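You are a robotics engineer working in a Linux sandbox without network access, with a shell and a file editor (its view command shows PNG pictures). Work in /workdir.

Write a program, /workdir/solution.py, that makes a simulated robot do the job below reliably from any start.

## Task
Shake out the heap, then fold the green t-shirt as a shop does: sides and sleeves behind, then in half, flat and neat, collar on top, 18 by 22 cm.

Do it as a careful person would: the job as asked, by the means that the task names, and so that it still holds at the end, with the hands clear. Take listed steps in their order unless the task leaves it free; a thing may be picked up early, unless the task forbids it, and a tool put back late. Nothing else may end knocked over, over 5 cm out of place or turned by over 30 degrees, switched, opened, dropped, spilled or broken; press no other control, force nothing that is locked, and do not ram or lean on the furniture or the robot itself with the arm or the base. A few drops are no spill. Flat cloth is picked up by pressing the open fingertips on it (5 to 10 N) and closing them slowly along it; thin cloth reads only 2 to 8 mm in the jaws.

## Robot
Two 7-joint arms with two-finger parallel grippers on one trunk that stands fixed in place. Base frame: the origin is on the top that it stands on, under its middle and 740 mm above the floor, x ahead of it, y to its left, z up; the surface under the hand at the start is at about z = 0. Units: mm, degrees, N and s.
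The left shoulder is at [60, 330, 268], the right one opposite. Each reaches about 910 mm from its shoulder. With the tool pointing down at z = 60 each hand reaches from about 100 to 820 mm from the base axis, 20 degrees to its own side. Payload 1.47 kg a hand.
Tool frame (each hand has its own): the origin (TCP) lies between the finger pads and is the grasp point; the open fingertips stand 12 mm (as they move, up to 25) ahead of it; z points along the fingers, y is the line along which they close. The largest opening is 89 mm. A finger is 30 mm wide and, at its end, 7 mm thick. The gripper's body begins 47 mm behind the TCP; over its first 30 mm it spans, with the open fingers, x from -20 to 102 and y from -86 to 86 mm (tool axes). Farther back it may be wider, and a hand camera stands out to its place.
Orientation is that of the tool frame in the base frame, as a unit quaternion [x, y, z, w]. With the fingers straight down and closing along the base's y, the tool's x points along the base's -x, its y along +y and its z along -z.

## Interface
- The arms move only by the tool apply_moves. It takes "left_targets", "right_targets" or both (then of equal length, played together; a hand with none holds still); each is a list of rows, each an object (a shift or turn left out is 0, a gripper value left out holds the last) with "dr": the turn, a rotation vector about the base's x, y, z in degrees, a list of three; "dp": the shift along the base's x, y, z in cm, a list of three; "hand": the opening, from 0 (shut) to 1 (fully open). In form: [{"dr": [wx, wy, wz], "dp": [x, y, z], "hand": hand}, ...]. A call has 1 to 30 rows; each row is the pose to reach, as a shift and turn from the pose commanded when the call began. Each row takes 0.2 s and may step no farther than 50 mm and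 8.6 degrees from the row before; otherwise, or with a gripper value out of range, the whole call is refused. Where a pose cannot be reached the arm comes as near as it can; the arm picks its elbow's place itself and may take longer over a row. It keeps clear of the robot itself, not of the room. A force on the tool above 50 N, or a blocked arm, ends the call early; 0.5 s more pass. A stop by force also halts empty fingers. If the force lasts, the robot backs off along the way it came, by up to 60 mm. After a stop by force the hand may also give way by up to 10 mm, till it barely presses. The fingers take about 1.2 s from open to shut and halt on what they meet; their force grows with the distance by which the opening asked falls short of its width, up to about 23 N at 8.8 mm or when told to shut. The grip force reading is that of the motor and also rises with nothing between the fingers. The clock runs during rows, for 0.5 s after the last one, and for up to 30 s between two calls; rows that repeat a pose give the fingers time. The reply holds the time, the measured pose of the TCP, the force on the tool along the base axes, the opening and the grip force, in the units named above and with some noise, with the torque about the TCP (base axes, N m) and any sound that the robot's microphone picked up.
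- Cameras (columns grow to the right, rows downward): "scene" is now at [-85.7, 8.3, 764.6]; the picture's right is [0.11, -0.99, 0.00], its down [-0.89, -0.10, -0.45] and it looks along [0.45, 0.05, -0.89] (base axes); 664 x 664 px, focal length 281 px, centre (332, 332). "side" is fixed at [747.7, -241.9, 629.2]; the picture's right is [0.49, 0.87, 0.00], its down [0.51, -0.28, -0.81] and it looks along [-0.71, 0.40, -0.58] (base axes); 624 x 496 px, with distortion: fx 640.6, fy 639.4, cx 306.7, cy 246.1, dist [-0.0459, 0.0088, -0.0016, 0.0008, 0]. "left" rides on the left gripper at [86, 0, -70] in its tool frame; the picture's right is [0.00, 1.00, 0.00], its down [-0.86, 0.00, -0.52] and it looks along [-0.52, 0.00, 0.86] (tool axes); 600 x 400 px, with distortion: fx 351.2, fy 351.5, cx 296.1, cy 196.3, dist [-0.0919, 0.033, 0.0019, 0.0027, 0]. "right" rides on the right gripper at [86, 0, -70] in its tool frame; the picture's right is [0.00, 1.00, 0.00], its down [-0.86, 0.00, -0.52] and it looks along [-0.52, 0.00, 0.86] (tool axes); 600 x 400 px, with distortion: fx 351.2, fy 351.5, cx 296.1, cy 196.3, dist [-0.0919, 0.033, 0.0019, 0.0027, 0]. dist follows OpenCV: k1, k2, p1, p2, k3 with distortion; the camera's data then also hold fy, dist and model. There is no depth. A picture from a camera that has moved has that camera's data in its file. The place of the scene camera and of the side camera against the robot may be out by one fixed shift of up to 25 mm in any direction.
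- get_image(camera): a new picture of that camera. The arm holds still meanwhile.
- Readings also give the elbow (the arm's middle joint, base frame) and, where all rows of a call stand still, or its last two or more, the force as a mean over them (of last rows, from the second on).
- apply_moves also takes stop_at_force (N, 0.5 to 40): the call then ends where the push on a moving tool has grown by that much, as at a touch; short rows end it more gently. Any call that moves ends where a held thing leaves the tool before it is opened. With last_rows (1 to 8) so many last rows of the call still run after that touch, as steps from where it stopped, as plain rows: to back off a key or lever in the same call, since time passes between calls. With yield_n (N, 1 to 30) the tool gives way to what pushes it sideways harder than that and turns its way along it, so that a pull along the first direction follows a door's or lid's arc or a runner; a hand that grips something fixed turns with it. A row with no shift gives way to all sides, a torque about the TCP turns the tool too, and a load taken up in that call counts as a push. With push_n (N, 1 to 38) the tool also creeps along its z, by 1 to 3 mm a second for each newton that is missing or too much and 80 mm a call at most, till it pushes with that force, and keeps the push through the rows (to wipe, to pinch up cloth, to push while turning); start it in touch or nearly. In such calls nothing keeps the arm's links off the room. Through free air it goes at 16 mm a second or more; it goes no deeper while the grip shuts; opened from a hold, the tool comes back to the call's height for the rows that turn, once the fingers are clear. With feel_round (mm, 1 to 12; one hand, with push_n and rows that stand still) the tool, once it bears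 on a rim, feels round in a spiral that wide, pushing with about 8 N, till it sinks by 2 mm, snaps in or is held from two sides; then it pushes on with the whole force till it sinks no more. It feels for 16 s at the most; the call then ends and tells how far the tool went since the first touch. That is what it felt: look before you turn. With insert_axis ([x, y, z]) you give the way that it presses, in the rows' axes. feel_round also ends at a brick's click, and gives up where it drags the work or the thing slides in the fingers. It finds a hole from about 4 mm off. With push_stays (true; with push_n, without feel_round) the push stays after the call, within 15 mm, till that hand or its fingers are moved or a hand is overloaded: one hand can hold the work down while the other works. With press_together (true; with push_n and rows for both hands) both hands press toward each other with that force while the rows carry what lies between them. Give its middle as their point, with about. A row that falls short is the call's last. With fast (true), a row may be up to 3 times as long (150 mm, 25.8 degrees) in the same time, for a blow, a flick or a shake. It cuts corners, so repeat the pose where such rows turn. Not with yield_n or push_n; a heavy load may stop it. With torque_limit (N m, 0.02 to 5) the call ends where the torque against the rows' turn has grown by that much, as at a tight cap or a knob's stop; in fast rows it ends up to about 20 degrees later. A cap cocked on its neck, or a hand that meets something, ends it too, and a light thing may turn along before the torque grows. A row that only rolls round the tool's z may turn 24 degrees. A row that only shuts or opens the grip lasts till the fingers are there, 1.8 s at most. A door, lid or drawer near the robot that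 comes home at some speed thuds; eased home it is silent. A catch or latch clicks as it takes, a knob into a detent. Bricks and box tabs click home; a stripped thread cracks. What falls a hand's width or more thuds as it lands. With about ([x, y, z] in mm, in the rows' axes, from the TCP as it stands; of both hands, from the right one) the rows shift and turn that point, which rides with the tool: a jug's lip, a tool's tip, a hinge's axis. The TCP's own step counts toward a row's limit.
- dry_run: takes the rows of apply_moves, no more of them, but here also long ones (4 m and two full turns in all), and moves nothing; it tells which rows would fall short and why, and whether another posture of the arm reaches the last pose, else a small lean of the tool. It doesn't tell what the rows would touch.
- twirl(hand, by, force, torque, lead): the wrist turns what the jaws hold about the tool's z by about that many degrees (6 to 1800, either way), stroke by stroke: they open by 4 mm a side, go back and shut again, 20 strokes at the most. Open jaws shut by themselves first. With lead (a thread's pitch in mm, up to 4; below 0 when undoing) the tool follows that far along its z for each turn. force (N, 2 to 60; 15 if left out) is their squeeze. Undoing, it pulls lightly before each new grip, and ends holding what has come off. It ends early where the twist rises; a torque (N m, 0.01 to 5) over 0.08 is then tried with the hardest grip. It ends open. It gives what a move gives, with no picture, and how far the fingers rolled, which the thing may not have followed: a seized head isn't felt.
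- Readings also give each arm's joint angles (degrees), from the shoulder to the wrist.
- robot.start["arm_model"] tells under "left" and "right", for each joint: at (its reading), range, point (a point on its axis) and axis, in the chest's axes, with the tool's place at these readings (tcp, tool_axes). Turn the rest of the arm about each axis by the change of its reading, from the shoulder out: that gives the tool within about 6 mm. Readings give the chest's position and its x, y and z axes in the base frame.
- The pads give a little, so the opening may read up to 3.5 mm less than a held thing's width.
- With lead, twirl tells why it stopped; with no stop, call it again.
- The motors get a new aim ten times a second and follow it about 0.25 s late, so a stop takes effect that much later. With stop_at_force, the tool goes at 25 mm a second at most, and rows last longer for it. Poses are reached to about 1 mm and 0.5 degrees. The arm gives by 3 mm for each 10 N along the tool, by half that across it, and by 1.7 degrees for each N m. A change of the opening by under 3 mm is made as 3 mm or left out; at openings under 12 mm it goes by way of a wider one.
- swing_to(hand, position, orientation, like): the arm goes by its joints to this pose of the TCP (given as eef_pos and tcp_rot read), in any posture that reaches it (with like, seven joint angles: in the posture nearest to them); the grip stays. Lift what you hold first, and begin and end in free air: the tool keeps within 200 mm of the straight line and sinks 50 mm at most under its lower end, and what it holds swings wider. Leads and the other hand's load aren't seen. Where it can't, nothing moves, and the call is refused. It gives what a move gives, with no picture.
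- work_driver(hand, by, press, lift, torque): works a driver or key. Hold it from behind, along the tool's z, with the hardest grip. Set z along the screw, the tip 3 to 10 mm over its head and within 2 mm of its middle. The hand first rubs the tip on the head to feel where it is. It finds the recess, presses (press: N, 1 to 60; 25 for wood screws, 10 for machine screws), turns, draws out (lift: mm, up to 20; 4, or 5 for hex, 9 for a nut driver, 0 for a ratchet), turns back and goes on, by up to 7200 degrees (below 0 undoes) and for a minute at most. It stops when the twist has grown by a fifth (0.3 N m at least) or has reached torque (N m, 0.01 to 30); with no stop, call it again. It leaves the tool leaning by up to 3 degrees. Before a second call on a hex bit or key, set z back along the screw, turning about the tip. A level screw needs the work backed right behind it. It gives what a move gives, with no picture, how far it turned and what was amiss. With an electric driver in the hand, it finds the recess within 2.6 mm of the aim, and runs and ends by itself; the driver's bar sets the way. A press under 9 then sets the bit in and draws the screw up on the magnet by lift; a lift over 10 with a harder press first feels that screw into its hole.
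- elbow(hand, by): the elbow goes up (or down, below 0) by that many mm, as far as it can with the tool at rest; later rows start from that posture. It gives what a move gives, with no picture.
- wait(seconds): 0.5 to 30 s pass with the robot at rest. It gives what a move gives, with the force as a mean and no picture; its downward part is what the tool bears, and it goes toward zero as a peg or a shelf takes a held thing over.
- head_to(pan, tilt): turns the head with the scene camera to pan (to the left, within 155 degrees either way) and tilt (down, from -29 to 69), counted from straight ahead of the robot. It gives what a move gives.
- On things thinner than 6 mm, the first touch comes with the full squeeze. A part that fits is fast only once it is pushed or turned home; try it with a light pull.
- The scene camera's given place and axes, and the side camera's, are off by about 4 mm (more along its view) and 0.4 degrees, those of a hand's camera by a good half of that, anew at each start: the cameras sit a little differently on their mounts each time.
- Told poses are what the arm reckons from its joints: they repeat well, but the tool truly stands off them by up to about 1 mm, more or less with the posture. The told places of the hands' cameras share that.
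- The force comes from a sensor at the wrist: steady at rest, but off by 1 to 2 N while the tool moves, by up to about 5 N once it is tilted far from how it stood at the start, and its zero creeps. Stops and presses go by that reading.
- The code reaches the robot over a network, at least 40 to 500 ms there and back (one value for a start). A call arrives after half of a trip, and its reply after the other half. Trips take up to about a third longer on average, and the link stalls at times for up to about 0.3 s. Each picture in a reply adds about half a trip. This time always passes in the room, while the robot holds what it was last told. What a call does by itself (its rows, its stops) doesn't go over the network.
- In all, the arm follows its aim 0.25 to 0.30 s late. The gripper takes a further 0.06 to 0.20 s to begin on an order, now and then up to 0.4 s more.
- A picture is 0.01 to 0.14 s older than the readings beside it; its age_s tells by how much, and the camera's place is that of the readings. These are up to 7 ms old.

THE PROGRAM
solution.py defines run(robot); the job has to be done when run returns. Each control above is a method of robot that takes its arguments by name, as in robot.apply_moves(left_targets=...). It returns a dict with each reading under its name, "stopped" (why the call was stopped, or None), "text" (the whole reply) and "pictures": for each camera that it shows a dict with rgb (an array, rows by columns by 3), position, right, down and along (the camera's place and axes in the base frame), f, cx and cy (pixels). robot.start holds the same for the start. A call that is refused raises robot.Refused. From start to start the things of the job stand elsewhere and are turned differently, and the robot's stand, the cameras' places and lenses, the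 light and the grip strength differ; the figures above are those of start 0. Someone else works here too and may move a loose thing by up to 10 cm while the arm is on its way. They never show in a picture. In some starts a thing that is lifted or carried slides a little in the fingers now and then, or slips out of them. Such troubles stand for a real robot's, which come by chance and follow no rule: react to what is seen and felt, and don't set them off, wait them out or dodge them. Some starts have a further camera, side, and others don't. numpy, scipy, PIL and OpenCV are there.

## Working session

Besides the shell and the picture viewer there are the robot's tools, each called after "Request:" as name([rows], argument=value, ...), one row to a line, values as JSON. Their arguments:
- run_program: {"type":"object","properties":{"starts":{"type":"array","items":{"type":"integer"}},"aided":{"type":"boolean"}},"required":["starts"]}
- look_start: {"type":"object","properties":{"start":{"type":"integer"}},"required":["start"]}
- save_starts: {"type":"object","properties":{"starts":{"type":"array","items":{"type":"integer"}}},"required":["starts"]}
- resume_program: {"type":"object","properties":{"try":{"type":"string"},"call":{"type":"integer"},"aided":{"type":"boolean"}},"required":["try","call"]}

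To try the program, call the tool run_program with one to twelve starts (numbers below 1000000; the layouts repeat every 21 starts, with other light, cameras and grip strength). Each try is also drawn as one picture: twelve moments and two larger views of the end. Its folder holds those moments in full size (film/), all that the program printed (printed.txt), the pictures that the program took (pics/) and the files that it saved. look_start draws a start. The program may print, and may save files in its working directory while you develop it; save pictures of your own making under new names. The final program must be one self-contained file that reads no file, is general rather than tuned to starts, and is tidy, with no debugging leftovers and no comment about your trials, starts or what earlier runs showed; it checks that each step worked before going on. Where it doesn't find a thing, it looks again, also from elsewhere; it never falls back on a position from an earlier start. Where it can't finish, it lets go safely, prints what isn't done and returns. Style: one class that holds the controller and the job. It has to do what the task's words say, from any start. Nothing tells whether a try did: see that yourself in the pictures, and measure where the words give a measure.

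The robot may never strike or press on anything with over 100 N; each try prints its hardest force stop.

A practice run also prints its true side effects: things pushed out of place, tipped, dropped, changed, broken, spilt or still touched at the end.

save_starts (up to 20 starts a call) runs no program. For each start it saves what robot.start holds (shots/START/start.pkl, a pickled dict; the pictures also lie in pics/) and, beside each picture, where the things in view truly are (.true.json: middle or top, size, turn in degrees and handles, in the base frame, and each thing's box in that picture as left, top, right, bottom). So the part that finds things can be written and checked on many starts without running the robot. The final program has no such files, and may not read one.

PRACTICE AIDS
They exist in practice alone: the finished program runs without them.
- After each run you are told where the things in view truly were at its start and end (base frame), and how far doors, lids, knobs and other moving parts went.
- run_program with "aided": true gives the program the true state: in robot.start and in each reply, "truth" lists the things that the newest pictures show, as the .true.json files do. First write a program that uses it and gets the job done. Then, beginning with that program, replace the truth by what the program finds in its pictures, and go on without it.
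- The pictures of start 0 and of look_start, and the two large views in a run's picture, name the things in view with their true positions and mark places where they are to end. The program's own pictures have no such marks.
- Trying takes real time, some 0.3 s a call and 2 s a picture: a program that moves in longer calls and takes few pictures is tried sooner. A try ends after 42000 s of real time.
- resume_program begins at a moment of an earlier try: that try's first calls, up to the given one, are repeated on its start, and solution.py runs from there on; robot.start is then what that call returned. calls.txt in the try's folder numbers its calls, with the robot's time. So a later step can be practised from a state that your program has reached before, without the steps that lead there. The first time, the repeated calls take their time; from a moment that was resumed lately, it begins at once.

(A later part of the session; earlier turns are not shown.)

```bash
cd /workdir; sed -n 420,900p main.py
```

```text
    def tints(self, picture, points):
        """Green against red and against blue at the points, counted from the table's grey, and which points show."""
        light = np.log(cv2.GaussianBlur(picture["rgb"].astype(np.float32), (0, 0), 0.7) + 8.0)
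        tint = np.dstack([light[..., 1] - light[..., 0], light[..., 1] - light[..., 2]])
        height, width = tint.shape[:2]

        def sample(places):
            u, v = self.project(picture, places)
            return cv2.remap(tint, u, v, cv2.INTER_LINEAR), (u > 1) & (v > 1) & (u < width - 2) & (v < height - 2)

        table, shown = sample(np.dstack(np.meshgrid(np.arange(100.0, 400.0, 8.0), np.arange(-380.0, 380.0, 8.0), [0.0])))
        grey = shown & (np.abs(table).max(axis=2) < 0.14)
        if grey.sum() > 800:
            self.cast.setdefault(picture["name"], np.median(table[grey], axis=0))
        values, shown = sample(points)
        return values - self.cast.get(picture["name"], 0.0), shown

    @staticmethod
    def green(tint):
        a, b = tint[..., 0], tint[..., 1]
        return (0.83 * a + 0.56 * b > 0.17) & (b > 0.25 * a) & (a > 0.5 * b)

    @staticmethod
    def printed(tint, green):
        """Where the chest print lies: a pale patch with green dots."""
        greenness = np.ascontiguousarray(tint[..., 0])
        dots = cv2.morphologyEx(greenness, cv2.MORPH_TOPHAT, disc(4)) > 0.1
        dots &= (ndimage.uniform_filter(green.astype(float), 9) < 0.6) & (np.abs(ndimage.uniform_filter(tint[..., 1], 9) - 0.1) < 0.12)
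        core = cv2.morphologyEx(cv2.morphologyEx(dots.astype(np.uint8), cv2.MORPH_CLOSE, disc(8)), cv2.MORPH_OPEN, disc(4))
        return (cv2.morphologyEx(core | green, cv2.MORPH_CLOSE, disc(14)) & cv2.dilate(core, disc(14)) & (core | ~green)) > 0

    @staticmethod
    def largest(mask):
        labels, n = ndimage.label(ndimage.binary_opening(mask))
        return labels == 1 + np.argmax(np.bincount(labels.ravel(), minlength=2)[1:])

    def survey(self, hands=HANDS):
        """Maps the cloth on the table from above with the cameras of these hands."""
        self.withdraw(hands)
        grid = np.dstack([self.X, self.Y, np.full_like(self.X, 3.0)])
        cloth, self.seen = np.ones(self.X.shape, bool), np.zeros(self.X.shape, bool)
        bare, self.print = np.zeros(self.X.shape, bool), np.zeros(self.X.shape, bool)
        for hand in hands:
            picture = self.picture(hand)
            tint, shown = self.tints(picture, grid)
            place, turn = tool_frame(self.aim[hand])
            fingers = [(x, s * y, z) for x, y, z in ((18, 13, 28), (20, 40, -20), (20, 60, -45)) for s in (-1, 1)]
            hidden = np.zeros(picture["rgb"].shape[:2], np.uint8)
            rim = np.c_[self.project(picture, place + turn.apply(fingers))]
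            cv2.fillConvexPoly(hidden, cv2.convexHull(rim.astype(np.int32)), 1)
            shown &= cv2.remap(hidden, *self.project(picture, grid), cv2.INTER_NEAREST) == 0
            green = self.green(tint)
            printed = self.printed(tint, green) & shown
            cloth &= green | printed | ~shown
            self.print |= printed
            bare |= shown & (np.abs(tint).max(axis=2) < 0.2)
            self.seen |= shown
        cloth &= self.seen
        if self.table_end is None:
            beyond = ((bare | cloth)[:, np.abs(self.Y[0]) < 350.0].mean(axis=1) < 0.4) & (self.X[:, 0] > 300.0)
            self.table_end = self.X[np.argmax(beyond), 0] - 3.0
        self.seen &= self.X < self.table_end
        self.cloth = ndimage.binary_fill_holes(self.largest(ndimage.binary_closing(cloth & self.seen, iterations=2)))
        self.print &= self.cloth
        if self.cloth.sum() * CELL ** 2 < 4000.0:
            raise Trouble("the shirt is not in sight")

    def edge_error(self, hand, grip, inward):
        """How much farther in than expected the hovering hand sees the cloth's edge."""
        sideways = np.array([-inward[1], inward[0]])
        along, beside = np.meshgrid(np.arange(-24.0, 40.0), np.arange(-10.0, 11.0))
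        places = grip[:2] + (along[..., None] + SPARE - grip[6] / 2.0) * inward + beside[..., None] * sideways
        tint, shown = self.tints(self.picture(hand), np.dstack([places, np.full_like(along, 4.0)]))
        green = ndimage.binary_opening(self.green(tint) & shown, np.ones((1, 6)))
        error = np.median(np.where(green.any(axis=1), along[0, green.argmax(axis=1)], np.inf))
        if abs(error) > 22.0:
            raise Trouble("the shirt's edge is not where it was seen")
        return error

    def cloth_points(self):
        return np.c_[self.X[self.cloth], self.Y[self.cloth]]

    def rim(self):
        """The cloth's outline as a ring of points."""
        ring = max(cv2.findContours(self.cloth.astype(np.uint8), cv2.RETR_EXTERNAL, cv2.CHAIN_APPROX_NONE)[0], key=len)[:, 0]
        return trace(np.c_[self.X[ring[:, 1], 0], self.Y[0, ring[:, 0]]], 3.0)

    def tips(self, radius=30.0):
        """Corners of the outline: each one's place, its way into the cloth and the share of cloth round it."""
        ring, points = self.rim(), self.cloth_points()
        around = disc(int(radius / CELL)).astype(np.float32)
        share = cv2.filter2D((self.cloth | ~self.seen).astype(np.float32), -1, around / around.sum())
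        share[cv2.dilate(self.print.astype(np.uint8), disc(10)) > 0] = 1.0
        share = ndimage.map_coordinates(share, ((ring - (self.X[0, 0], self.Y[0, 0])) / CELL).T, order=1)
        found = np.flatnonzero((share == ndimage.minimum_filter1d(share, 21, mode="wrap")) & (share < 0.44))
        return [(ring[k], unit(points[np.linalg.norm(points - ring[k], axis=1) < 1.3 * radius].mean(axis=0) - ring[k]), share[k]) for k in found]

    def find_hem(self):
        """The two hem corners and the way from the hem into the shirt, if they lie free and toward the robot."""
        ring, best = self.rim(), (np.inf, None)
        holders = [self.aim[hand][:2] for hand in HANDS if self.holds(hand)]
        tips = [tip for tip in self.tips() if tip[2] < 0.38 and all(np.linalg.norm(tip[0] - xy) > 90.0 for xy in holders)]
        for k, (a, into_a, _) in enumerate(tips):
            for b, into_b, _ in tips[:k]:
                span, along = np.linalg.norm(b - a), unit(b - a)
                up = np.array([-along[1], along[0]])
                up *= np.sign(up @ (into_a + into_b))
                if up[0] < 0.9 or not 1.72 * HALF_BODY < span < 2.15 * HALF_BODY:
                    continue
                edges = np.vstack([np.linspace(a + 75.0 * up, a, 6), np.linspace(a, b, 12), np.linspace(b, b + 75.0 * up, 6)])
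                off = np.linalg.norm(edges[:, None] - ring[None], axis=2).min(axis=1)
                if off.max() < 28.0 and off.mean() < min(11.0, best[0]):
                    best = (off.mean(), (a, b, up))
        return best[1]

    def hanging(self):
        """The cloth between the hands as the head sees it: how deep it hangs, and the area of print."""
        x, _, z = (self.aim["left"] + self.aim["right"])[:3] / 2.0
        Z, Y = np.meshgrid(np.arange(z - 30.0, -30.0, -3.0), np.arange(-360.0, 360.0, 3.0), indexing="ij")
        tint, shown = self.tints(self.picture("scene"), np.dstack([np.full_like(Z, x), Y, Z]))
        green = self.green(tint) & shown & (Y > self.aim["right"][1] - 130.0) & (Y < self.aim["left"][1] + 130.0)
        cloth = ndimage.binary_fill_holes(self.largest(ndimage.binary_closing(green, iterations=3)))
        if cloth.sum() < 1000:
            raise Trouble("no shirt hangs from the hands")
        return z - Z[cloth].min(), 9.0 * (cloth & ~green).sum()

    def locate(self, near):
        """Fits the shirt's outline to cloth that is folded in up to the near line; gives origin, axes and the body's misfit."""
        distance = CELL * (ndimage.distance_transform_edt(~self.cloth) - ndimage.distance_transform_edt(self.cloth))
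        sure = ndimage.binary_erosion(self.seen, iterations=5)
        outline = trace(np.vstack([HALF_OUTLINE, HALF_OUTLINE[-2:0:-1] * (-1.0, 1.0)]), 8.0)
        outline = outline[(outline[:, 0] > (near + 20.0 if near > -HALF_BODY else near - 5.0)) & (outline[:, 0] < HALF_BODY + 5.0)]
        points = self.cloth_points()
        hem = np.percentile(points[:, 1], 99)
        side = points[np.argsort(np.abs(points[:, 1] - hem + 150.0))[:3000], 0].min()

        def axes(angle):
            return np.array([toward(angle), toward(angle - 90.0)])

        def sample(image, fit):
            cells = ((fit[:2] + outline @ axes(fit[2]) - (self.X[0, 0], self.Y[0, 0])) / CELL).T
            return ndimage.map_coordinates(image, cells, order=1, mode="nearest")

        fit = np.array([side - near, hem, 0.0])
        for scale in (25.0, 5.0):
            shown = sample(sure.astype(float), fit) > 0.5
            fit = optimize.least_squares(lambda f: sample(distance, f) * shown, fit, loss="cauchy", f_scale=scale,
                                         x_scale=(1.0, 1.0, 0.3), max_nfev=25).x
        return fit[:2], axes(fit[2]), np.abs(sample(distance, fit))[shown].mean() if shown.sum() > 40 else np.inf

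    def rectangle(self):
        """The rectangle round the cloth: its middle, its axes (across, up), its size and the share of it that is filled."""
        points = self.cloth_points()
        middle, _, angle = cv2.minAreaRect(points.astype(np.float32))
        axes = np.array([toward((angle + 45.0) % 90.0 - 45.0), toward((angle + 45.0) % 90.0 - 135.0)])
        size = np.ptp(points @ axes.T, axis=0)
        return np.array(middle), axes, size, len(points) * CELL ** 2 / np.prod(size + CELL)

    @staticmethod
    def extent(own, way, places):
        """How far points in the shirt's axes reach along one of these axes, either way, at places on the other."""
        beside = own[:, int(way[0] != 0)]
        return np.array([(own[np.abs(beside - place) < 2.5] @ way).max(initial=-999.0) for place in places])

    # ------------------------------------------------------------ shaking out

    def shake(self, hands, drop):
        up = {hand: self.aim[hand] for hand in hands}
        down = {hand: changed(p, z=p[2] - drop) for hand, p in up.items()}
        self.move([down, down, up, up] * 2, speed=140.0, rest=3)
        self.confirm(hands)

    def pair(self, middle, z, span, turn=0.0, leans=((0, 0), (0, 0)), yaws=(-90.0, 90.0)):
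        """A step with the hands span apart round a middle, their line turned from the base's y."""
        return {hand: pose(middle + SIDE[hand] * span / 2.0 * toward(90.0 + turn), z, yaw + turn, lean)
                for hand, lean, yaw in zip(HANDS, leans, yaws)}

    def pick_up(self):
        """Takes the heap by a tab that sticks out toward the cameras; gives the hand that holds it."""
        choices = []
        for tip, into, share in self.tips():
            doubt = 0.3 * max(into[0], 0.0) + sum(np.linalg.norm(tip - place) < 45.0 for place in self.tried)
            xy = tip + (6.0 + 20.0 * max(into[0], 0.0)) * into
            for hand in HANDS:
                reach = np.linalg.norm(xy - self.arm[hand]["points"][0, :2])
                if np.linalg.norm(xy) > 135.0 and 250.0 < reach < 700.0 and xy[0] < self.table_end - 20.0:
                    choices.append((share + doubt + reach / 5000.0, hand, tip, xy, into))
        if not choices:
            raise Trouble("no edge of the shirt is in reach")
        _, hand, tip, xy, into = min(choices, key=lambda choice: choice[0])
        self.tried.append(tip)
        self.step_aside(OTHER[hand])
        self.pinch({hand: self.grip_pose(hand, xy, into, 32.0)}, hover=85.0, tries=1)
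        self.tried.clear()
        return hand

    def step_aside(self, hand):
        self.travel([{hand: pose((450.0, 310.0 * SIDE[hand]), 330.0)}])

    def trail_from_one(self, hand):
        """Shakes the shirt from one hand and trails it over the table, its lowest corner last."""
        s, p = SIDE[hand], self.aim[hand]
        top = pose((330.0, -70.0 * s), 590.0, 0.0, (-5.0, 35.0 * s))
        self.travel([{hand: changed(p, z=150.0, x=np.clip(p[0], 280.0, 380.0), y=0.5 * p[1], gap=0.0)}, {hand: top}], speed=80.0)
        self.shake([hand], 130.0)
        touch = pose((320.0, -170.0 * s), 480.0, 0.0, (-10.0, 35.0 * s))
        self.travel([{hand: touch}, {hand: pose((320.0, 230.0 * s), 80.0)}], speed=48.0)
        self.confirm([hand])

    def stretch(self):
        """Lifts the shirt with both hands, draws it taut and shakes it."""
        span = np.clip(np.linalg.norm(self.aim["left"][:2] - self.aim["right"][:2]), 230.0, 420.0)
        yaws = [np.clip(self.aim[hand][3], *sorted((0.0, -60.0 * SIDE[hand]))) for hand in HANDS]
        lifted = {hand: changed(self.aim[hand], z=max(self.aim[hand][2], 70.0)) for hand in HANDS}
        self.travel([lifted, self.pair((400.0, 0.0), 490.0, max(0.85 * span, 230.0), yaws=yaws)], speed=80.0)
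        self.confirm(HANDS)
        self.move([self.pair((400.0, 0.0), 490.0, 480.0, yaws=yaws)], speed=10.0, stop_at_force=2.5)
        span = self.aim["left"][1] - self.aim["right"][1] - 16.0
        self.move([self.pair((400.0, 0.0), 490.0, span, yaws=yaws)])
        self.shake(HANDS, 110.0)

    def trail_from_both(self, depth):
        """Trails the hanging shirt away from the robot, so that its lowest part lies flat near the robot."""
        end = min(self.table_end - 40.0, 450.0)
        way = [(205.0, depth + 20.0), (end, max(depth - (end - 205.0) + 45.0, 60.0)), (end, 30.0)]
        self.travel([{hand: changed(self.aim[hand], x=x, z=z) for hand in HANDS} for x, z in way[:1]], speed=60.0, rest=1)
        self.travel([{hand: changed(self.aim[hand], x=x, z=z, yaw=0.0, lean=(20.0, 12.0 * SIDE[hand])) for hand in HANDS} for x, z in way[1:]], speed=42.0)
        self.confirm(HANDS)

    def take_tail(self, hand, way):
        """Pinches the corner that lies farthest along the given way and aside from the holding hand."""
        holder = self.aim[OTHER[hand]][:2]
        tips = [tip for tip in self.tips() if np.linalg.norm(tip[0] - holder) > 170.0]
        if not tips:
            raise Trouble("no corner of the shirt lies free")
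        tip, into, _ = max(tips, key=lambda tip: tip[0] @ way + 0.4 * abs((tip[0] - holder) @ way[::-1]) - 150.0 * tip[2])
        self.pinch({hand: self.grip_pose(hand, tip + 3.0 * into, into, 32.0)}, hover=50.0, tries=2)

    def open_up(self):
        """Goes hand over hand from corner to corner until the hem lies free."""
        hand = self.pick_up()
        self.trail_from_one(hand)
        self.survey([OTHER[hand]])
        self.take_tail(OTHER[hand], np.array([0.0, -SIDE[hand]]))
        for _ in range(10):
            self.stretch()
            self.trail_from_both(min(self.hanging()[0], 430.0))
            self.release({hand: (10.0, 10.0 * SIDE[hand])})
            self.survey([hand])
            if self.find_hem():
                break
            self.take_tail(hand, np.array([-1.0, 0.0]))
            hand = OTHER[hand]
        self.put_down()

    def take_hem(self):
        """Pinches both hem corners and lifts the shirt by them; gives the span."""
        a, b, up = self.find_hem()
        if a[1] < b[1]:
            a, b = b, a
        turn = (heading(a - b) + 90.0) % 360.0 - 180.0
        grips = {hand: self.grip_pose(hand, corner - 18.0 * SIDE[hand] * unit(a - b), up, BITE, turn - 90.0 * SIDE[hand])
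                 for hand, corner in zip(HANDS, (a, b))}
        span = 2.0 * HALF_BODY - 34.0
        middle = (a + b) / 2.0
        lift = [self.pair(middle + ((380.0, 0.0) - middle) * f, 60.0 + 430.0 * f, span, turn * (1.0 - f)) for f in np.linspace(0, 1, 5)]
        self.pinch(grips, dict.fromkeys(HANDS, up), self.route(lift, grips))
        self.travel(lift, speed=80.0)
        self.confirm(HANDS)
        self.move([self.pair((380.0, 0.0), 530.0, span)])
        self.shake(HANDS, 90.0)
        return span

    def lay_out(self):
        """Lifts the shirt by its hem and lays it across the table, front down, the hem to the left."""
        span = self.take_hem()
        self.travel([self.pair((380.0, 0.0), 470.0, span)], rest=1)
        turn = -90.0 if self.hanging()[1] > 3500.0 else 90.0
        if turn < 0.0:
            half, full, end = np.array([((0, 12), (25, 22)), ((0, 39), (25, 24)), ((0, 8), (4, 0))], float)
        else:
            half, full, end = np.array([((6, 0), (3, 0)), ((0, 28), (0, 0)), ((0, 0), (-14, 0))], float)

        def step(middle, z, share, leans, lag):
            yaws = [-90.0 * SIDE[hand] - (lag * turn if SIDE[hand] * turn < 0.0 else 0.0) for hand in HANDS]
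            return self.pair(middle, z, span, turn * share, leans, yaws)

        x, y = 325.0, 180.0
        swing = [step((380.0 + (x - 365.0) * f * f, (y - 445.0) * f), 470.0 - 25.0 * f, f,
                      2.0 * f * half if f <= 0.5 else half + (full - half) * (2.0 * f - 1.0), 0.15 * f * f) for f in np.linspace(0, 1, 7)[1:]]
        down = [step((x + aside, y - 25.0 - z), z, 1.0, end + share * (full - end), 0.05 + 0.1 * share)
                for aside, z, share in self.LAY]
        x += self.LAY[-1][0]
        down += [step((x, y - 25.0), 15.0, 1.0, end, 0.05), step((x, y), 8.0, 1.0, end, 0.05)]
        self.prepare(swing + down)
        self.move(swing, speed=48.0, rest=1)
        self.move(down, speed=40.0)
        self.confirm(HANDS)
        self.release(dict.fromkeys(HANDS, (0.0, 30.0)), 22.0)
        self.travel([step((400.0, 110.0), 130.0, 0.8, ((6, 0), (6, 0)), 0.25), self.pair((390.0, 20.0), 300.0, 320.0, 0.4 * turn)])

    # ------------------------------------------------------------ folding

    def lies_flat(self):
        origin, axes, misfit = self.locate(-HALF_BODY)
        sleeve = -((self.cloth_points() - origin) @ axes[0]).min() - HALF_BODY
        print("flat?", origin.round(), axes[0].round(3), round(misfit, 1), round(sleeve), self.print.sum() * CELL ** 2)
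        return misfit < 7.5 and abs(axes[0, 1]) < 0.25 and sleeve > 25.0 and self.print.sum() * CELL ** 2 < 2000.0

    def near_fold(self):
        """The origin and axes of the shirt with one side folded in, where that fold lies and whether it is sound."""
        origin, axes, misfit = self.locate(-WIDTH / 2.0)
        points, ups = self.cloth_points(), np.arange(90.0, 321.0, 10.0)
        edges = -self.extent((points - origin) @ axes.T, (-1, 0), ups)
        slope, edge = stats.theilslopes(edges, ups - ups.mean())[:2]
        turned = np.array([unit((1.0, -slope)), unit((slope, 1.0))]) @ axes
        origin = origin + ups.mean() * (axes[1] - turned[1])
        beyond = edge - ((points - origin) @ turned[0]).min()
        print("one side?", origin.round(), axes[0].round(3), round(misfit, 1), round(edge), round(slope, 3), round(beyond))
        return origin, turned, edge, misfit < 7.5 and abs(edge + WIDTH / 2.0) < 16.0 and abs(slope) < 0.08 and beyond < 22.0

    def lies_half_folded(self):
        return self.near_fold()[3]

    def lies_as_strip(self):
        _, _, size, fill = self.rectangle()
        print("strip?", size.round(), round(fill, 2))
        return abs(size[0] - WIDTH - 3.0) < 20.0 and abs(size[1] - SHIRT_LENGTH - 8.0) < 25.0 and fill > 0.83

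    def lies_folded(self):
        _, _, size, fill = self.rectangle()
        print("folded?", size.round(), round(fill, 2), self.print.sum() * CELL ** 2)
        return np.abs(size - (WIDTH, LENGTH) - 6.0).max() < 15.0 and fill > 0.85 and self.print.sum() * CELL ** 2 > 8000.0

    def fold_side(self, side, origin, axes, line, middle_x):
        """Draws the shirt by one side until its middle lies at middle_x, then folds that side and its sleeve in at the line."""
        own = (self.cloth_points() - origin) @ axes.T
        hem = -np.median(self.extent(own, (0, -1), side * np.array([110.0, 125.0, 140.0])))
        corner = np.array([side * np.median(self.extent(own, (side, 0), hem + np.array([9.0, 17.0, 25.0]))), hem + 17.0])
        x = (origin + own @ axes)[:, 0]
        upper = own[(own[:, 1] > 0.55 * SHIRT_LENGTH) & (x < self.table_end - 14.0)]
        tip = upper[np.argsort(upper @ (side, 0.5))[-6:]].mean(axis=0) + (side * 2.0, self.SEAM)
        pull = max(side * (middle_x - (origin + 330.0 * axes[1])[0]), 0.0) + (BITE + SPARE) / 2.0
        inward = -side * axes[0]
        grips = {hand: self.grip_pose(hand, origin + spot @ axes, inward, bite, -90.0 * SIDE[hand])
                 for hand, spot, bite in (("left", corner, BITE), ("right", tip, self.SBITE))}
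        leans = {(-1.0, "left"): ((8, -10), (16, -6), (22, 0), (20, 0)), (-1.0, "right"): ((30, -4), (32, 5), (28, 8), (20, 0)),
                 (1.0, "left"): ((0, 0), (0, 0), (-8, -4), (-12, -8)), (1.0, "right"): ((-16, 0), (-12, 0), (-8, 4), (-12, 8))}
        ends = {"left": 13.0, "right": 17.0 if side < 0.0 else self.ZREL}

        def turn_over(grips):
            steps = [{}, {}, {}, {}]
            for hand, p in grips.items():
                across, up = (p[:2] + p[6] / 2.0 * inward - origin) @ axes.T
                flap = side * (across - line)
                way = ((flap, 10.0), (0.45 * flap, 8.0 + 0.5 * flap), (-0.4 * flap, 12.0 + 0.6 * flap), (-flap - 12.0 - 4.0 * side, ends[hand]))
                for step, (out, z), lean in zip(steps, way, leans[side, hand]):
                    step[hand] = pose(origin + (line + side * (pull + out), up) @ axes, z, p[3], lean)
            return steps

        edges = {hand: inward for hand, p in grips.items() if p[0] < self.table_end - 25.0}
        steps = turn_over(self.pinch(grips, edges, turn_over(grips)))
        self.move(steps[:1], speed=25.0)
        self.move(steps[1:], speed=25.0)
        self.confirm(HANDS)
        self.note()
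        self.release({hand: self.SWEEP * inward for hand in HANDS}, self.OPEN)

    def fold_near_side(self):
        origin, axes, _ = self.locate(-HALF_BODY)
        self.fold_side(-1.0, origin, axes, -WIDTH / 2.0, 300.0)

    def draw_in(self, origin, axes, edge, distance):
        """Draws the shirt toward the robot by its folded edge."""
        grips = {hand: self.grip_pose(hand, origin + (edge, up) @ axes, axes[0], BITE, -90.0 * SIDE[hand])
                 for hand, up in (("left", 45.0), ("right", 340.0))}
        distance = min(distance, min(p[0] for p in grips.values()) - 80.0)
        drawn = {hand: changed(p, xy=p[:2] - (distance, 0.0), z=9.0, lean=(10.0, -12.0 * SIDE[hand]), gap=0.0) for hand, p in grips.items()}
        self.pinch(grips, dict.fromkeys(HANDS, axes[0]), [drawn])
        self.move([drawn], speed=25.0)
        self.confirm(HANDS)
        self.release(dict.fromkeys(HANDS, (0.0, 0.0)), 30.0)

    def fold_far_side(self):
        origin, axes, edge, _ = self.near_fold()
        overhang = (origin + HALF_OUTLINE @ axes)[:, 0].max() + 16.0 - self.table_end
        if overhang > self.DRAW:
            self.draw_in(origin, axes, edge, overhang)
            self.survey()
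            origin, axes, edge, sound = self.near_fold()
            if not sound:
                raise Trouble("the first fold has come apart")
        self.fold_side(1.0, origin, axes, edge + WIDTH - 2.0, min(self.table_end - 108.0, 320.0))

    def fold_in_half(self):
        """Carries the collar end over onto the hem."""
        middle, axes, _, _ = self.rectangle()
        own = (self.cloth_points() - middle) @ axes.T
        centre = np.mean(np.percentile(own[:, 0], (2, 98)))
        hem = -np.median(self.extent(own, (0, -1), centre + np.arange(-70.0, 71.0, 20.0)))
        leans = self.HLEANS
        grips = {}
        for hand in HANDS:
            across = centre + self.HACROSS * SIDE[hand]
            shoulder = np.median(self.extent(own, (0, 1), across + np.array([-8.0, 0.0, 8.0])))
            grip = self.grip_pose(hand, middle + (across, shoulder) @ axes, -axes[1], self.HBITE, 0.0 if hand == "left" else 180.0)
            grips[hand] = changed(grip, z=1.0, lean=leans[hand][0])

        def turn_over(grips):
            steps = [{}, {}, {}]
            for hand, p in grips.items():
                across, start = (p[:2] - p[6] / 2.0 * axes[1] - middle) @ axes.T
                end = hem + own[:, 1].max() - start - 6.0
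                for step, (share, z), lean in zip(steps, ((0.25, 146.0), (0.65, 159.0), (1.0, self.HZ)), leans[hand][1:]):
                    step[hand] = pose(middle + (across, start + share * (end - start)) @ axes, z, p[3], lean)
            return steps

        self.travel([{"right": pose((400.0, -170.0), 260.0, 90.0, gap=grips["right"][6])},
                     {"right": changed(grips["right"], x=grips["right"][0] + 35.0, y=-170.0, z=100.0, lean=(8, 0))}])
        high = {"left": changed(grips["left"], x=grips["left"][0] + 70.0, y=-150.0, z=120.0, lean=(14, 0))}
        steps = turn_over(self.pinch(grips, dict.fromkeys(HANDS, -axes[1]), turn_over(grips), high=high))
        self.move(steps[:2], speed=30.0)
        self.note()
        self.move(steps[2:], speed=30.0)
        self.confirm(HANDS)
        self.note()
        self.release({hand: -self.HSWEEP * axes[1] for hand in HANDS}, self.OPEN)
        self.travel([{"left": pose((440.0, 220.0), 130.0, 0.0, (0, 10), 46.0), "right": pose((260.0, 0.0), 130.0, 150.0, gap=46.0)}])

    def run(self):
        """Goes through the stages, looks at the result of each and begins anew where the shirt has come to lie wrongly."""
        stages = (("shaking out", self.open_up, self.find_hem),
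                  ("laying flat", self.lay_out, self.lies_flat),
                  ("folding the near side", self.fold_near_side, self.lies_half_folded),
                  ("folding the far side", self.fold_far_side, self.lies_as_strip),
                  ("folding in half", self.fold_in_half, self.lies_folded))
        self.get_ready()
        self.survey()
        done, repeated = 0, False
        while done < len(stages):
            name, act, worked = stages[done]
            if self.state["time_s"] > self.LIMIT and done == 0:
                print("Not done: the shirt is not folded.")
                return
            try:
                act()
                self.survey()
            except Trouble as trouble:
                print("Trouble in %s: %s." % (name, trouble))
                self.put_down()
                self.survey()
            if worked():
                done, repeated = done + 1, False
            elif done and not repeated and stages[done - 1][2]():
                repeated = True
            else:
                done, repeated = 0, False
        print("The shirt is folded.")
```

```bash
cd /workdir; sed -n 900,1400p main.py; echo ------; cat dev.py
```

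```text
------


import os, time
class Stop(Exception): pass
H1 = {"left": ((9, -5), (21, -5), (19, 5), (16, 25)), "right": ((0, -5), (10, 0), (3, 2), (-8, 12))}
H2 = {"left": ((8, -5), (17, -5), (15, 5), (13, 25)), "right": ((4, -5), (12, 0), (5, 2), (-8, 12))}
L0, L1, L2 = ((8., 375., .85), (0., 100., .2)), ((8., 385., .85), (73., 275., .55), (66., 100., .2)), ((8., 400., .9), (70., 190., .4), (66., 100., .2))
class Hooks:
    LIMIT, CLOSE, LAY, SEAM, SBITE, ZREL, SWEEP, OPEN, DRAW = 1e9, (1., .66, .33, 0.), L1, -2., 22., 24., 15., 28., 12.
    HLEANS, HACROSS, HBITE, HZ, HSWEEP = H1, 56., 20., 22., 45.
class Dev(Hooks, ShirtFolder):
    truth = None
    PUSH, CAP = False, 400.
    def log(self, *a):
        with open("log.txt", "a") as f:
            print(*a, file=f)
    def call(self, name, **arguments):
        if self.state["time_s"] > self.CAP: raise Stop()
        t = time.time(); s = super().call(name, **arguments)
        import sys
        who = [f for f in (sys._getframe(k).f_code.co_name for k in range(1, 6)) if f not in ("move", "travel", "swing", "call")][0]
        extra = [l for l in s["text"].split("\n") if not l.startswith(("left_", "right_", "time", "chest", "head", "stop")) and "allow a turn" not in l]
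        self.log("%-14s %s real %.0f t %.1f %s %s" % (who, name[:5], time.time() - t, s["time_s"], (s["stopped"] or "")[:110], extra or ""),
                 *["%s %s F%s w%.1f el%s" % (h[0], self.measured(h)[:6].round().astype(int).tolist(), s[h + "_contact_force"], s[h + "_gripper_width"],
                                             np.round(s[h + "_elbow"]).astype(int).tolist()) for h in HANDS])
        return s
    def close(self, pressed):
        if self.PUSH:
            self.move([{hand: changed(p, gap=p[6] * share) for hand, p in pressed.items()} for share in self.CLOSE], push_n=7.0)
        else:
            super().close(pressed)
    def picture(self, camera):
        reply = self.robot.get_image(camera=camera)
        t = (reply.get("truth") or [None])[0]
        if t:
            self.truth = t
            self.log("   truth", camera, np.array(t["own_corners"]).astype(int).tolist(), t["neck"], t["lies_open"], t["top_z"], np.array(t["corners"]).astype(int)[:, :2].tolist())
        return dict(reply["pictures"][camera], name=camera)
    def note(self):
        for c in HANDS: self.robot.get_image(camera=c)
        self.picture("side" if "side" in self.robot.start["pictures"] else "scene")
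    def hanging(self):
        out = super().hanging(); self.log("   hanging", out)
        if self.truth:
            C = np.array(self.truth["own_corners"], float)
            self.log("   held", {h: set(np.flatnonzero(np.linalg.norm(C - self.aim[h][:3], axis=1) < 75).tolist()) for h in HANDS}, "low", int(np.argmin(C[:, 2])), "span", round(self.aim["left"][1] - self.aim["right"][1]))
        return out
    def find_hem(self):
        out = super().find_hem(); self.log("   hem", out); return out
    def edge_error(self, hand, *a):
        e = super().edge_error(hand, *a); self.log("   edge_error", hand, e); return e
    def pinch(self, grips, *a, **k):
        self.log("   pinch", {h: p.round().tolist() for h, p in grips.items()}); return super().pinch(grips, *a, **k)
    def put_down(self):
        import sys; self.log("   PUT DOWN", sys.exc_info()[1]); super().put_down()
    def lies_folded(self):
        ok = super().lies_folded(); print("folded ok", ok)
        middle, axes, size, _ = self.rectangle()
        if size[1] > 280: return ok
        self.note()
        # low, slanting look at the packet, then pats
        self.CAP += 40
        self.travel([{"left": pose(middle + (30., 0.), 200., 0., gap=60.)}]); self.picture("left")
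        for d in ((50., 85.), (-50., 85.), (-30., 10.), (30., 10.), (55., -85.), (-55., -85.)):
            p = pose(middle + np.array(d) @ axes, 55., 0., gap=30.)
            self.travel([{"left": p}]); self.move([{"left": changed(p, z=7.)}, {"left": changed(p, z=7.)}, {"left": p}], speed=30.)
        self.survey(); super().lies_folded(); self.note()
        return True

VARIANTS = {
        0: dict(LAY=L1),
        1: dict(LAY=L1, CLOSE=(1., 0.), HLEANS=H2, HACROSS=67., HBITE=34., SWEEP=45.),
        2: dict(LAY=L2, PUSH=True, HZ=30.),
        3: dict(LAY=L2, CLOSE=(1., .5, 0.), HLEANS=H2, HACROSS=67., HBITE=34., SBITE=28., DRAW=999.),
        4: dict(LAY=L1, CLOSE=(1., 0.), HLEANS=H2, HACROSS=67., HBITE=22., SEAM=4., SBITE=26.),
        5: dict(LAY=L2, CLOSE=(1., .5, 0.), PUSH=True, HBITE=26., SWEEP=30., ZREL=30., SEAM=-8.)}
def run(robot):
    n = int(os.getcwd().split("start")[-1]); f = Dev(robot)
    for k, v in VARIANTS[n % 6].items(): setattr(f, k, v)
    try:
        f.run()
    except Stop:
        print("capped")
    finally:
        f.note(); print("table end", f.table_end)
```

```bash
cd /workdir; grep -n "def " main_009.py | sed -n 30,80p; awk '/def hanging/,/def locate/' main_009.py; awk '/def stretch/,/def take_hem/' main_009.py; ls runs; cat fakebot.py | head -120
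```

```text
304:    def get_ready(self):
310:    def withdraw(self, hands):
320:    def grip_pose(self, hand, edge, inward, bite, like=None):
329:    def pinch(self, grips, edges=None, then=(), hover=40.0, high=None):
347:    def confirm(self, hands):
352:    def release(self, away, gap=40.0):
360:    def put_down(self):
378:    def picture(self, camera):
382:    def project(picture, points):
397:    def tints(self, picture, points):
403:        def sample(places):
415:    def green(tint):
420:    def printed(tint, green):
429:    def largest(mask):
433:    def survey(self, hands=HANDS):
464:    def edge_error(self, hand, grip, inward):
476:    def cloth_points(self):
479:    def rim(self):
484:    def tips(self, radius=30.0):
494:    def find_hem(self):
512:    def hanging(self, hands):
524:    def locate(self, points, origin, angle):
529:        def axes(angle):
532:        def misses(fit):
543:    def shake(self, hands, drop):
549:    def pair(self, middle, z, span, turn=0.0, leans=((0, 0), (0, 0)), yaws=(-90.0, 90.0)):
554:    def pick_up(self):
573:    def step_aside(self, hand):
576:    def trail_from_one(self, hand):
586:    def stretch(self):
599:    def trail_from_both(self, depth):
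607:    def take_tail(self, hand, way):
615:    def open_up(self):
637:    def take_hem(self):
658:    def lay_out(self, span):
667:        def step(middle, z, share, leans, lag):
687:    def outline(near=-np.inf):
692:    def fold_side(self, side, origin, axes, line, middle_x):
728:    def strip(self):
735:    def fold_in_half(self):
764:    def fold(self):
781:    def run(self):
    def hanging(self, hands):
        """The held cloth as the head sees it: how deep it hangs along the hands' line, and the area of print."""
        x, z = (np.mean([self.aim[hand][k] for hand in hands]) for k in (0, 2))
        Z, Y = np.meshgrid(np.arange(z - 30.0, -30.0, -3.0), np.arange(-360.0, 360.0, 3.0), indexing="ij")
        tint, shown = self.tints(self.picture("scene"), np.dstack([np.full_like(Z, x), Y, Z]))
        ends = [self.aim[hand][1] for hand in hands]
        green = self.green(tint) & shown & (Y > min(ends) - 130.0) & (Y < max(ends) + 130.0)
        cloth = ndimage.binary_fill_holes(self.largest(ndimage.binary_closing(green, iterations=3)))
        if cloth.sum() < 1000:
            raise Trouble("no shirt hangs from the hands")
        return Y[0], np.where(cloth, z - Z, 0.0).max(axis=0), 9.0 * (cloth & ~green).sum()

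    def locate(self, points, origin, angle):
    def stretch(self):
        """Lifts the shirt with both hands, draws it taut and shakes it; gives the span."""
        span = np.clip(np.linalg.norm(self.aim["left"][:2] - self.aim["right"][:2]), 230.0, 420.0)
        yaws = [np.clip(self.aim[hand][3], *sorted((0.0, -60.0 * SIDE[hand]))) for hand in HANDS]
        lifted = {hand: changed(self.aim[hand], z=max(self.aim[hand][2], 70.0)) for hand in HANDS}
        self.travel([lifted, self.pair((400.0, 0.0), 490.0, max(0.85 * span, 230.0), yaws=yaws)], speed=80.0)
        self.confirm(HANDS)
        self.move([self.pair((400.0, 0.0), 490.0, 480.0, yaws=yaws)], speed=10.0, stop_at_force=2.5)
        span = self.aim["left"][1] - self.aim["right"][1] - 16.0
        self.move([self.pair((400.0, 0.0), 490.0, span, yaws=yaws)])
        self.shake(HANDS, 110.0)
        return span

    def trail_from_both(self, depth):
        """Trails the hanging shirt away from the robot, so that its lowest part lies flat near the robot."""
        end = min(self.table_end - 40.0, 450.0)
        way = [(205.0, depth + 20.0), (end, max(depth - (end - 205.0) + 45.0, 60.0)), (end, 30.0)]
        self.travel([{hand: changed(self.aim[hand], x=x, z=z) for hand in HANDS} for x, z in way[:1]], speed=60.0, rest=1)
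        self.travel([{hand: changed(self.aim[hand], x=x, z=z, yaw=0.0, lean=(20.0, 12.0 * SIDE[hand])) for hand in HANDS} for x, z in way[1:]], speed=42.0)
        self.confirm(HANDS)

    def take_tail(self, hand, way):
        """Pinches the corner that lies farthest along the given way."""
        tips = [tip for tip in self.tips() if np.linalg.norm(tip[0] - self.aim[OTHER[hand]][:2]) > 170.0]
        if not tips:
            raise Trouble("no corner of the shirt lies free")
        tip, into, _ = max(tips, key=lambda tip: tip[0] @ way - 150.0 * tip[2])
        self.pinch({hand: self.grip_pose(hand, tip + 3.0 * into, into, 32.0)}, hover=50.0)

    def open_up(self):
        """Goes hand over hand from corner to corner until the hem lies free."""
        older, kept = self.pick_up(), False
        self.trail_from_one(older)
        self.survey([OTHER[older]])
        self.take_tail(OTHER[older], np.array([0.0, -SIDE[older]]))
        for _ in range(12):
            span = self.stretch()
            places, depths, _ = self.hanging(HANDS)
            kept = not kept and span > 400.0 and SIDE[older] * places[np.argmax(depths)] < 0.0
            hand = OTHER[older] if kept else older
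            self.trail_from_both(min(depths.max(), 430.0))
            self.release({hand: (10.0, 10.0 * SIDE[hand])})
            self.survey([hand])
            older = OTHER[hand]
            if self.find_hem():
                self.release({older: (10.0, 10.0 * SIDE[older])})
                self.survey()
                return
            self.take_tail(hand, np.array([-1.0, 0.0]))
        raise Trouble("the hem did not come free")

    def take_hem(self):
002_start1
004_start0
005_start0
005_start1
005_start2
005_start21
005_start22
005_start23
005_start24
005_start3
006_start0
006_start1
006_start13
006_start14
006_start7
006_start8
007_start0
007_start12
007_start13
007_start15
007_start3
007_start8
008_start0
008_start12
008_start14
008_start15
008_start3
008_start9
009_start106
009_start107
009_start109
009_start110
009_start112
009_start115
010_start109
011_start106
012_start120
012_start121
012_start122
012_start123
012_start124
012_start125
"""Kinematic stand-in for the robot: checks row limits and plays min-norm IK."""
import pickle,numpy as np
from scipy.spatial.transform import Rotation
import solution as S
class Fake:
    class Refused(Exception): pass
    def __init__(s,n):
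        s.start=pickle.load(open(f'/workdir/shots/{n}/start.pkl','rb'))
        s.c=S.ShirtFolder(s); s.q={h:s.c.joints(h) for h in S.HANDS}; s.t=0; s.w={h:89. for h in S.HANDS}; s.calls=0; s.span=400
        s.cmd={h:(np.array(s.start[h+'_eef_pos']),Rotation.from_quat(s.start[h+'_tcp_rot'])) for h in S.HANDS}
        s.worst=dict(miss=0,room=99,arms=999)
    def reply(s,stopped=None):
        r=dict(s.start); r['time_s']=s.t; r['stopped']=stopped; r['text']='time'; r['truth']=None; s.calls+=1
        for h in S.HANDS:
            t,R,p,a=s.c.forward(h,s.q[h][None]); r[h+'_eef_pos']=t[0].tolist(); r[h+'_tcp_rot']=Rotation.from_matrix(R[0]).as_quat().tolist()
            r[h+'_joint angles']=s.q[h].tolist(); r[h+'_elbow']=p[0,3].tolist(); r[h+'_gripper_width']=max(s.w[h],4.); r[h+'_contact_force']=[0,0,0]
        return r
    def ik(s,h,q,tcp,turn):
        f=S.tool_frame; S.tool_frame=lambda p:(tcp,turn)
        try: q,m=s.c.solve(h,q[None],None)
        finally: S.tool_frame=f
        return q[0],m[0]
    def apply_moves(s,left_targets=None,right_targets=None,fast=False,stop_at_force=None,**k):
        T={h:t for h,t in (('left',left_targets),('right',right_targets)) if t}; n=len(next(iter(T.values()))); assert 0<n<=30 and all(len(t)==n for t in T.values())
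        base=dict(s.cmd); w=s.worst
        for i in range(n):
            for h,t in T.items():
                tcp=base[h][0]+10*np.array(t[i]['dp']); turn=Rotation.from_rotvec(t[i].get('dr',[0,0,0]),degrees=True)*base[h][1]
                d=np.linalg.norm(tcp-s.cmd[h][0]); a=np.degrees((turn*s.cmd[h][1].inv()).magnitude()); m=3 if fast else 1
                assert d<=50*m and a<=8.6*m, f'row {i} {h} {d} {a}'
                s.q[h],_=s.ik(h,s.q[h],(tcp+s.cmd[h][0])/2,Rotation.concatenate([turn,s.cmd[h][1]]).mean()); s.cmd[h]=(tcp,turn); s.q[h],miss=s.ik(h,s.q[h],tcp,turn); s.w[h]=t[i]['hand']*89
                w['miss']=max(w['miss'],miss); w['room']=min(w['room'],s.c.room(h,s.q[h][None])[0])
            w['arms']=min(w['arms'],s.c.clearance(*[s.c.body(h,s.q[h][None]) for h in S.HANDS])[0])
            s.t+=0.4 if stop_at_force else 0.2
            if stop_at_force and np.linalg.norm(s.cmd['left'][0]-s.cmd['right'][0])>s.span: s.t+=.7; return s.reply('force')
        s.t+=0.7
        return s.reply()
    def swing_to(s,hand,position,orientation,like):
        s.cmd[hand]=(np.array(position),Rotation.from_quat(orientation)); s.q[hand],m=s.ik(hand,np.array(like),*s.cmd[hand]); s.t+=2; return s.reply()
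```

```bash
cd /workdir; cat t_mc.py; cat t_hem2.py; cat t_pol.py; cat seq.py; cat stages2.py
```

```text
import sys,traceback,collections,time
import numpy as np, cv2
import solution as S
from fakebot import Fake
WHOLE=np.vstack([S.HALF_OUTLINE,S.HALF_OUTLINE[-2:0:-1]*(-1,1)])
class Fail(Exception): pass
class T(getattr(S,'Hooks',object).__class__('H',(getattr(S,'Hooks',object),),{}),S.ShirtFolder):
    def edge_error(s,*a): return s.rng.uniform(-5,5)
    def note(s): pass
    def poly(s,P):
        m=np.zeros(s.X.shape,np.uint8); c=((np.array(P)-(s.X[0,0],s.Y[0,0]))/S.CELL)[:,::-1]; cv2.fillPoly(m,[np.round(c).astype(np.int32)],1); s.cloth=m>0; s.seen=(s.X<s.table_end)&(s.X>50); s.cloth&=s.seen; s.print=s.cloth&(s.folded)
    def survey(s,hands=S.HANDS,*a,**k):
        s.withdraw(hands); s.robot.t+=.5*len(hands)
        if s.shape is not None: s.poly(s.shape)
    def pick_up(s):
        s.picks+=1
        if s.picks>1: s.why=s.why or 'restart'; raise Fail()
        r=s.rng; c=np.array([r.uniform(230,s.table_end-130),r.uniform(-110,110)]); a=np.arange(14)*360/14+r.uniform(0,360)
        s.poly([c+(80 if k%2 else r.uniform(90,135))*S.toward(t) for k,t in enumerate(a)]); return super().pick_up()
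    def trail_from_one(s,h):
        super().trail_from_one(h); r=s.rng; g=S.SIDE[h]; tip=np.array([320+r.uniform(-50,50),g*(-150+r.uniform(-40,100))]); d=90*g+r.uniform(-50,50)
        s.shape=[tip,tip+90*S.toward(d-40),s.aim[h][:2],tip+90*S.toward(d+40)][::1]
    def hanging(s):
        s.robot.t+=.5
        return s.rng.uniform(200,400),s.rng.choice([0,9000])
    def stretch(s):
        s.robot.span=s.rng.uniform(290,460); return super().stretch()
    def trail_from_both(s,d):
        super().trail_from_both(d); r=s.rng; s.loops-=1
        if s.loops==0:
            c=np.array([205+r.uniform(-25,40),r.uniform(-40,40)]); t=r.uniform(-15,15); u=S.toward(t); v=S.toward(t+90)
            s.shape=[c+157*v,c+157*v+200*u,c-157*v+200*u,c-157*v]
        else:
            tip=np.array([205+r.uniform(-30,50),r.uniform(-130,130)]); d=r.uniform(-35,35)
            s.shape=[tip,tip+120*S.toward(d-45),s.aim['right'][:2]*.8+tip*.2,s.aim['left'][:2]*.8+tip*.2,tip+120*S.toward(d+45)]
    def release(s,away,*a):
        s.last=dict(s.aim); return super().release(away,*a)
    def lay_out(s):
        super().lay_out(); r=s.rng; t=r.uniform(-4,4); s.A=np.array([S.toward(t),S.toward(t-90)]); s.O=np.array([(s.last['left'][0]+s.last['right'][0])/2+r.uniform(-10,10),200+r.uniform(-14,14)])
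        W=WHOLE.copy()
        if r.random()<.4: W[:,0]=np.maximum(W[:,0],-200)
        s.shape=s.O+W@s.A
    def fold_side(s,side,origin,axes,line,mx):
        super().fold_side(side,origin,axes,line,mx)
        s.O=s.O+((s.last['left'][:2]-s.O)@s.A[0]-(side*(180-138)-side*(12+4*side)))*s.A[0]
        s.W=WHOLE.copy(); s.W[:,0]=np.clip(s.W[:,0],-90,90 if side>0 else 999); s.shape=s.O+s.W@s.A
    def draw_in(s,origin,axes,edge,d):
        super().draw_in(origin,axes,edge,d); s.O=s.O-(d+12,0); s.shape=s.O+s.W@s.A
    def fold_in_half(s):
        super().fold_in_half(); s.shape=s.O+np.array([(-90,0),(90,0),(90,220),(-90,220)])@s.A; s.folded=True
    def put_down(s):
        tb=sys.exc_info()[2]
        if tb: s.where=[f.name for f in traceback.extract_tb(tb)][1:-1]; s.why=str(sys.exc_info()[1]); s.at={h:p.round().astype(int).tolist() for h,p in s.aim.items()}
        super().put_down()
    def get_ready(s):
        s.readies+=1; super().get_ready()
def trial(seed,verbose=False,**hooks):
    rng=np.random.default_rng(seed); r=Fake(seed%21); f=T(r); f.rng=rng; f.table_end=float(rng.choice([435,455,500,505])); f.loops=int(rng.integers(1,4)); f.folded=False; f.picks=f.readies=0
    f.shape=[(250,-50),(350,-50),(350,50),(250,50)]; f.why=f.where=f.at=None
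    if hasattr(S,'VARIANTS'):
        for k,v in S.VARIANTS[seed%len(S.VARIANTS)].items(): setattr(f,k,v)
    import io,contextlib
    o=io.StringIO()
    try:
        with contextlib.redirect_stdout(o): f.run()
    except S.Trouble as e:
        print(seed,'UNCAUGHT',e,[x.name for x in traceback.extract_tb(sys.exc_info()[2])][2:-1])
    except Fail: pass
    print(seed,f.table_end,'t %.0f calls %d'%(r.t,r.calls),{k:round(float(v)) for k,v in r.worst.items()},'ready',f.readies,*( (f.why,f.where,f.at) if f.why else ('ok',)),flush=True)
    if verbose or f.why=='restart': print(o.getvalue())
if __name__=='__main__':
    for k in range(int(sys.argv[1]),int(sys.argv[2])): trial(k,len(sys.argv)>3)
import pickle,sys
from util import *
import solution as S
from fakebot import Fake
f=S.ShirtFolder(Fake(0)); ims=[]
for run,x,f.cloth,f.seen,f.print,f.table_end in pickle.load(open('v/trailed.pkl','rb')):
    ring=f.rim(); tips=[t for t in f.tips() if t[2]<.40]; best=None
    for k,(a,ia,sa) in enumerate(tips):
        for b,ib,sb in tips[:k]:
            span,al=np.linalg.norm(b-a),S.unit(b-a); up=np.array([-al[1],al[0]]); up*=np.sign(up@(ia+ib))
            if up[0]<.85 or not 255<span<345: continue
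            d=lambda E:np.linalg.norm(E[:,None]-ring[None],axis=2).min(1)
            hem=d(np.linspace(a,b,16)); sides=np.r_[d(np.linspace(a+75*up,a,6)),d(np.linspace(b+75*up,b,6))]
            m=np.r_[hem,sides].mean()
            if m<14 and (best is None or m<best[0]): best=(m,span,hem.mean(),hem.max(),sides.mean(),sides.max(),max(sa,sb),np.degrees(np.arccos(up[0])))
    if best:
        im=top(load(x),120,510,-280,280,2.2,4,False); label(im,run[2:].replace('start','')+' '+os.path.basename(x)[:3])
        cv2.putText(im,'%.0f L%.0f h%.0f/%.0f s%.0f/%.0f %.2f a%.0f'%best,(2,170),0,.42,(0,0,255),1); ims.append(im)
sheet(ims,7,'v/a.png')
import numpy as np, collections
H=np.array([(0,0),(158,0),(158,250),(197,243),(243,332),(140,386),(62,414),(52,428),(0,418)],float); W=np.vstack([H,H[-2:0:-1]*(-1,1)])
C={'H':(158,0),'s':(197,243),'S':(243,332),'n':(52,428)}
C={k+t:np.array(v)*(g,1) for k,v in C.items() for t,g in (('+',1),('-',-1))}
mid=np.array([0,230.])
def inset(p): 
    return p+16*(mid-p)/np.linalg.norm(mid-p)
def hang(P,Q,X):
    L=np.linalg.norm(Q-P); u=(Q-P)/L; t=(X-P)@u; d=abs((X-P)@[-u[1],u[0]])
    if t<0: return 0.3*t,np.linalg.norm(X-P)*0.97
    if t>L: return L+0.3*(t-L),np.linalg.norm(X-Q)*0.97
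    return t,d
def run(policy,rng,noise=20,w=0):
    import cv2
    while True:
        P=rng.uniform((-243,0),(243,428))
        if cv2.pointPolygonTest(W.astype(np.float32),tuple(P),False)>0: break
    k=max(C,key=lambda k:np.linalg.norm(C[k]-P)+rng.normal()*noise)
    hold=[('r',P),(k,inset(C[k]))]; path=[]; kept=0
    for n in range(1,15):
        a,b=hold; L=np.linalg.norm(a[1]-b[1]); path.append(a[0]+b[0])
        if a[0][0] in 'sS' and b[0][0] in 'sS' and a[0][1]!=b[0][1]: return n,path
        h={k:hang(a[1],b[1],X) for k,X in C.items()}
        k=max(h,key=lambda k:h[k][1]+rng.normal()*noise); t=h[k][0]+rng.normal()*noise
        rel=policy(t,L,h[k][1],kept)
        k=max(h,key=lambda k:h[k][1]+w*abs(h[k][0]-(L if rel==0 else 0))+rng.normal()*noise)
        kept=kept+1 if rel==1 else 0
        hold=[hold[1-rel],(k,inset(C[k]))]
    return 15,path


pols={'fifo':lambda t,L,d,k:0,'near>400,k<1':lambda t,L,d,k:int(t>L/2) if L>400 and k<1 else 0}
for name,p in pols.items():
  for w in (0,.15,.3,.5):
    rng=np.random.default_rng(0); R=[run(p,rng,w=w) for _ in range(1500)]; n=np.array([r[0] for r in R])
    print(name,w,n.mean().round(2),np.bincount(n)[1:],collections.Counter(' '.join(r[1][:7]) for r in R if r[0]>5).most_common(2))
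# per hold: head view of the hanging shirt + top view of the trailed shirt with the chosen tail
import sys,re,ast
from util import *
ims=[]; cols=int(sys.argv[1])
for run in sys.argv[2:]:
    run,*sl=run.split(':')
    files=sorted(glob.glob(f'runs/{run}/pics/*.png'))[3:]
    files=[f for f in files if not f.endswith('_side.png')]
    items=[]
    for k,f in enumerate(files):
        p=json.load(open(f[:-4]+'.json'))
        if f.endswith('scene.png') and k+1<len(files) and int(os.path.basename(f)[:3])>0:
            g=files[k+1]; q=json.load(open(g[:-4]+'.json'))
            if q['position'][2]>480 and not g.endswith('scene.png'):
                P=load(f); ys=np.arange(300,-300,-2.5); zs=np.arange(520,0,-2.5); Z,Y=np.meshgrid(zs,ys,indexing='ij')
                uv=project(P,np.stack([np.full_like(Z,400.),Y,Z],-1)).astype(np.float32)
                a=cv2.remap(np.ascontiguousarray(P['rgb'][:,:,::-1]),uv[...,0],uv[...,1],cv2.INTER_CUBIC)
                b=top(load(g),90,510,-300,300,2.5,4,False)
                items.append(label(np.vstack([a,b]),run[9:]+' '+os.path.basename(f)[:3]+os.path.basename(g)[4]))
    if sl: items=items[slice(*map(int,sl[0].split('-')))]
    ims+=items+[np.zeros((1,1,3),np.uint8)]*(-len(items)%cols)
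sheet(ims,cols,'v/a.png')
import sys
from util import *
from stages import merged
def surveys(run):
    L={int(os.path.basename(f)[:3]):f for f in glob.glob(f'runs/{run}/pics/*_left.png')}
    R={int(os.path.basename(f)[:3]):f for f in glob.glob(f'runs/{run}/pics/*_right.png')}
    hi=lambda f: json.load(open(f[:-4]+'.json'))['position'][2]>480
    return [(L[k],R[k+1]) for k in sorted(L) if k+1 in R and k and hi(L[k]) and hi(R[k+1])]
if __name__=='__main__':
    ims=[]; cols=int(sys.argv[1]); res=float(sys.argv[2])
    for a in sys.argv[3:]:
        run,*sl=a.split(':'); P=surveys(run)
        if sl: P=[P[int(k)] for k in sl[0].split(',')]
        ims+=[label(merged(l,r,res=res,split=0),run[4:]+' '+os.path.basename(l)[:3]) for l,r in P]
    sheet(ims,cols,'v/a.png')
```

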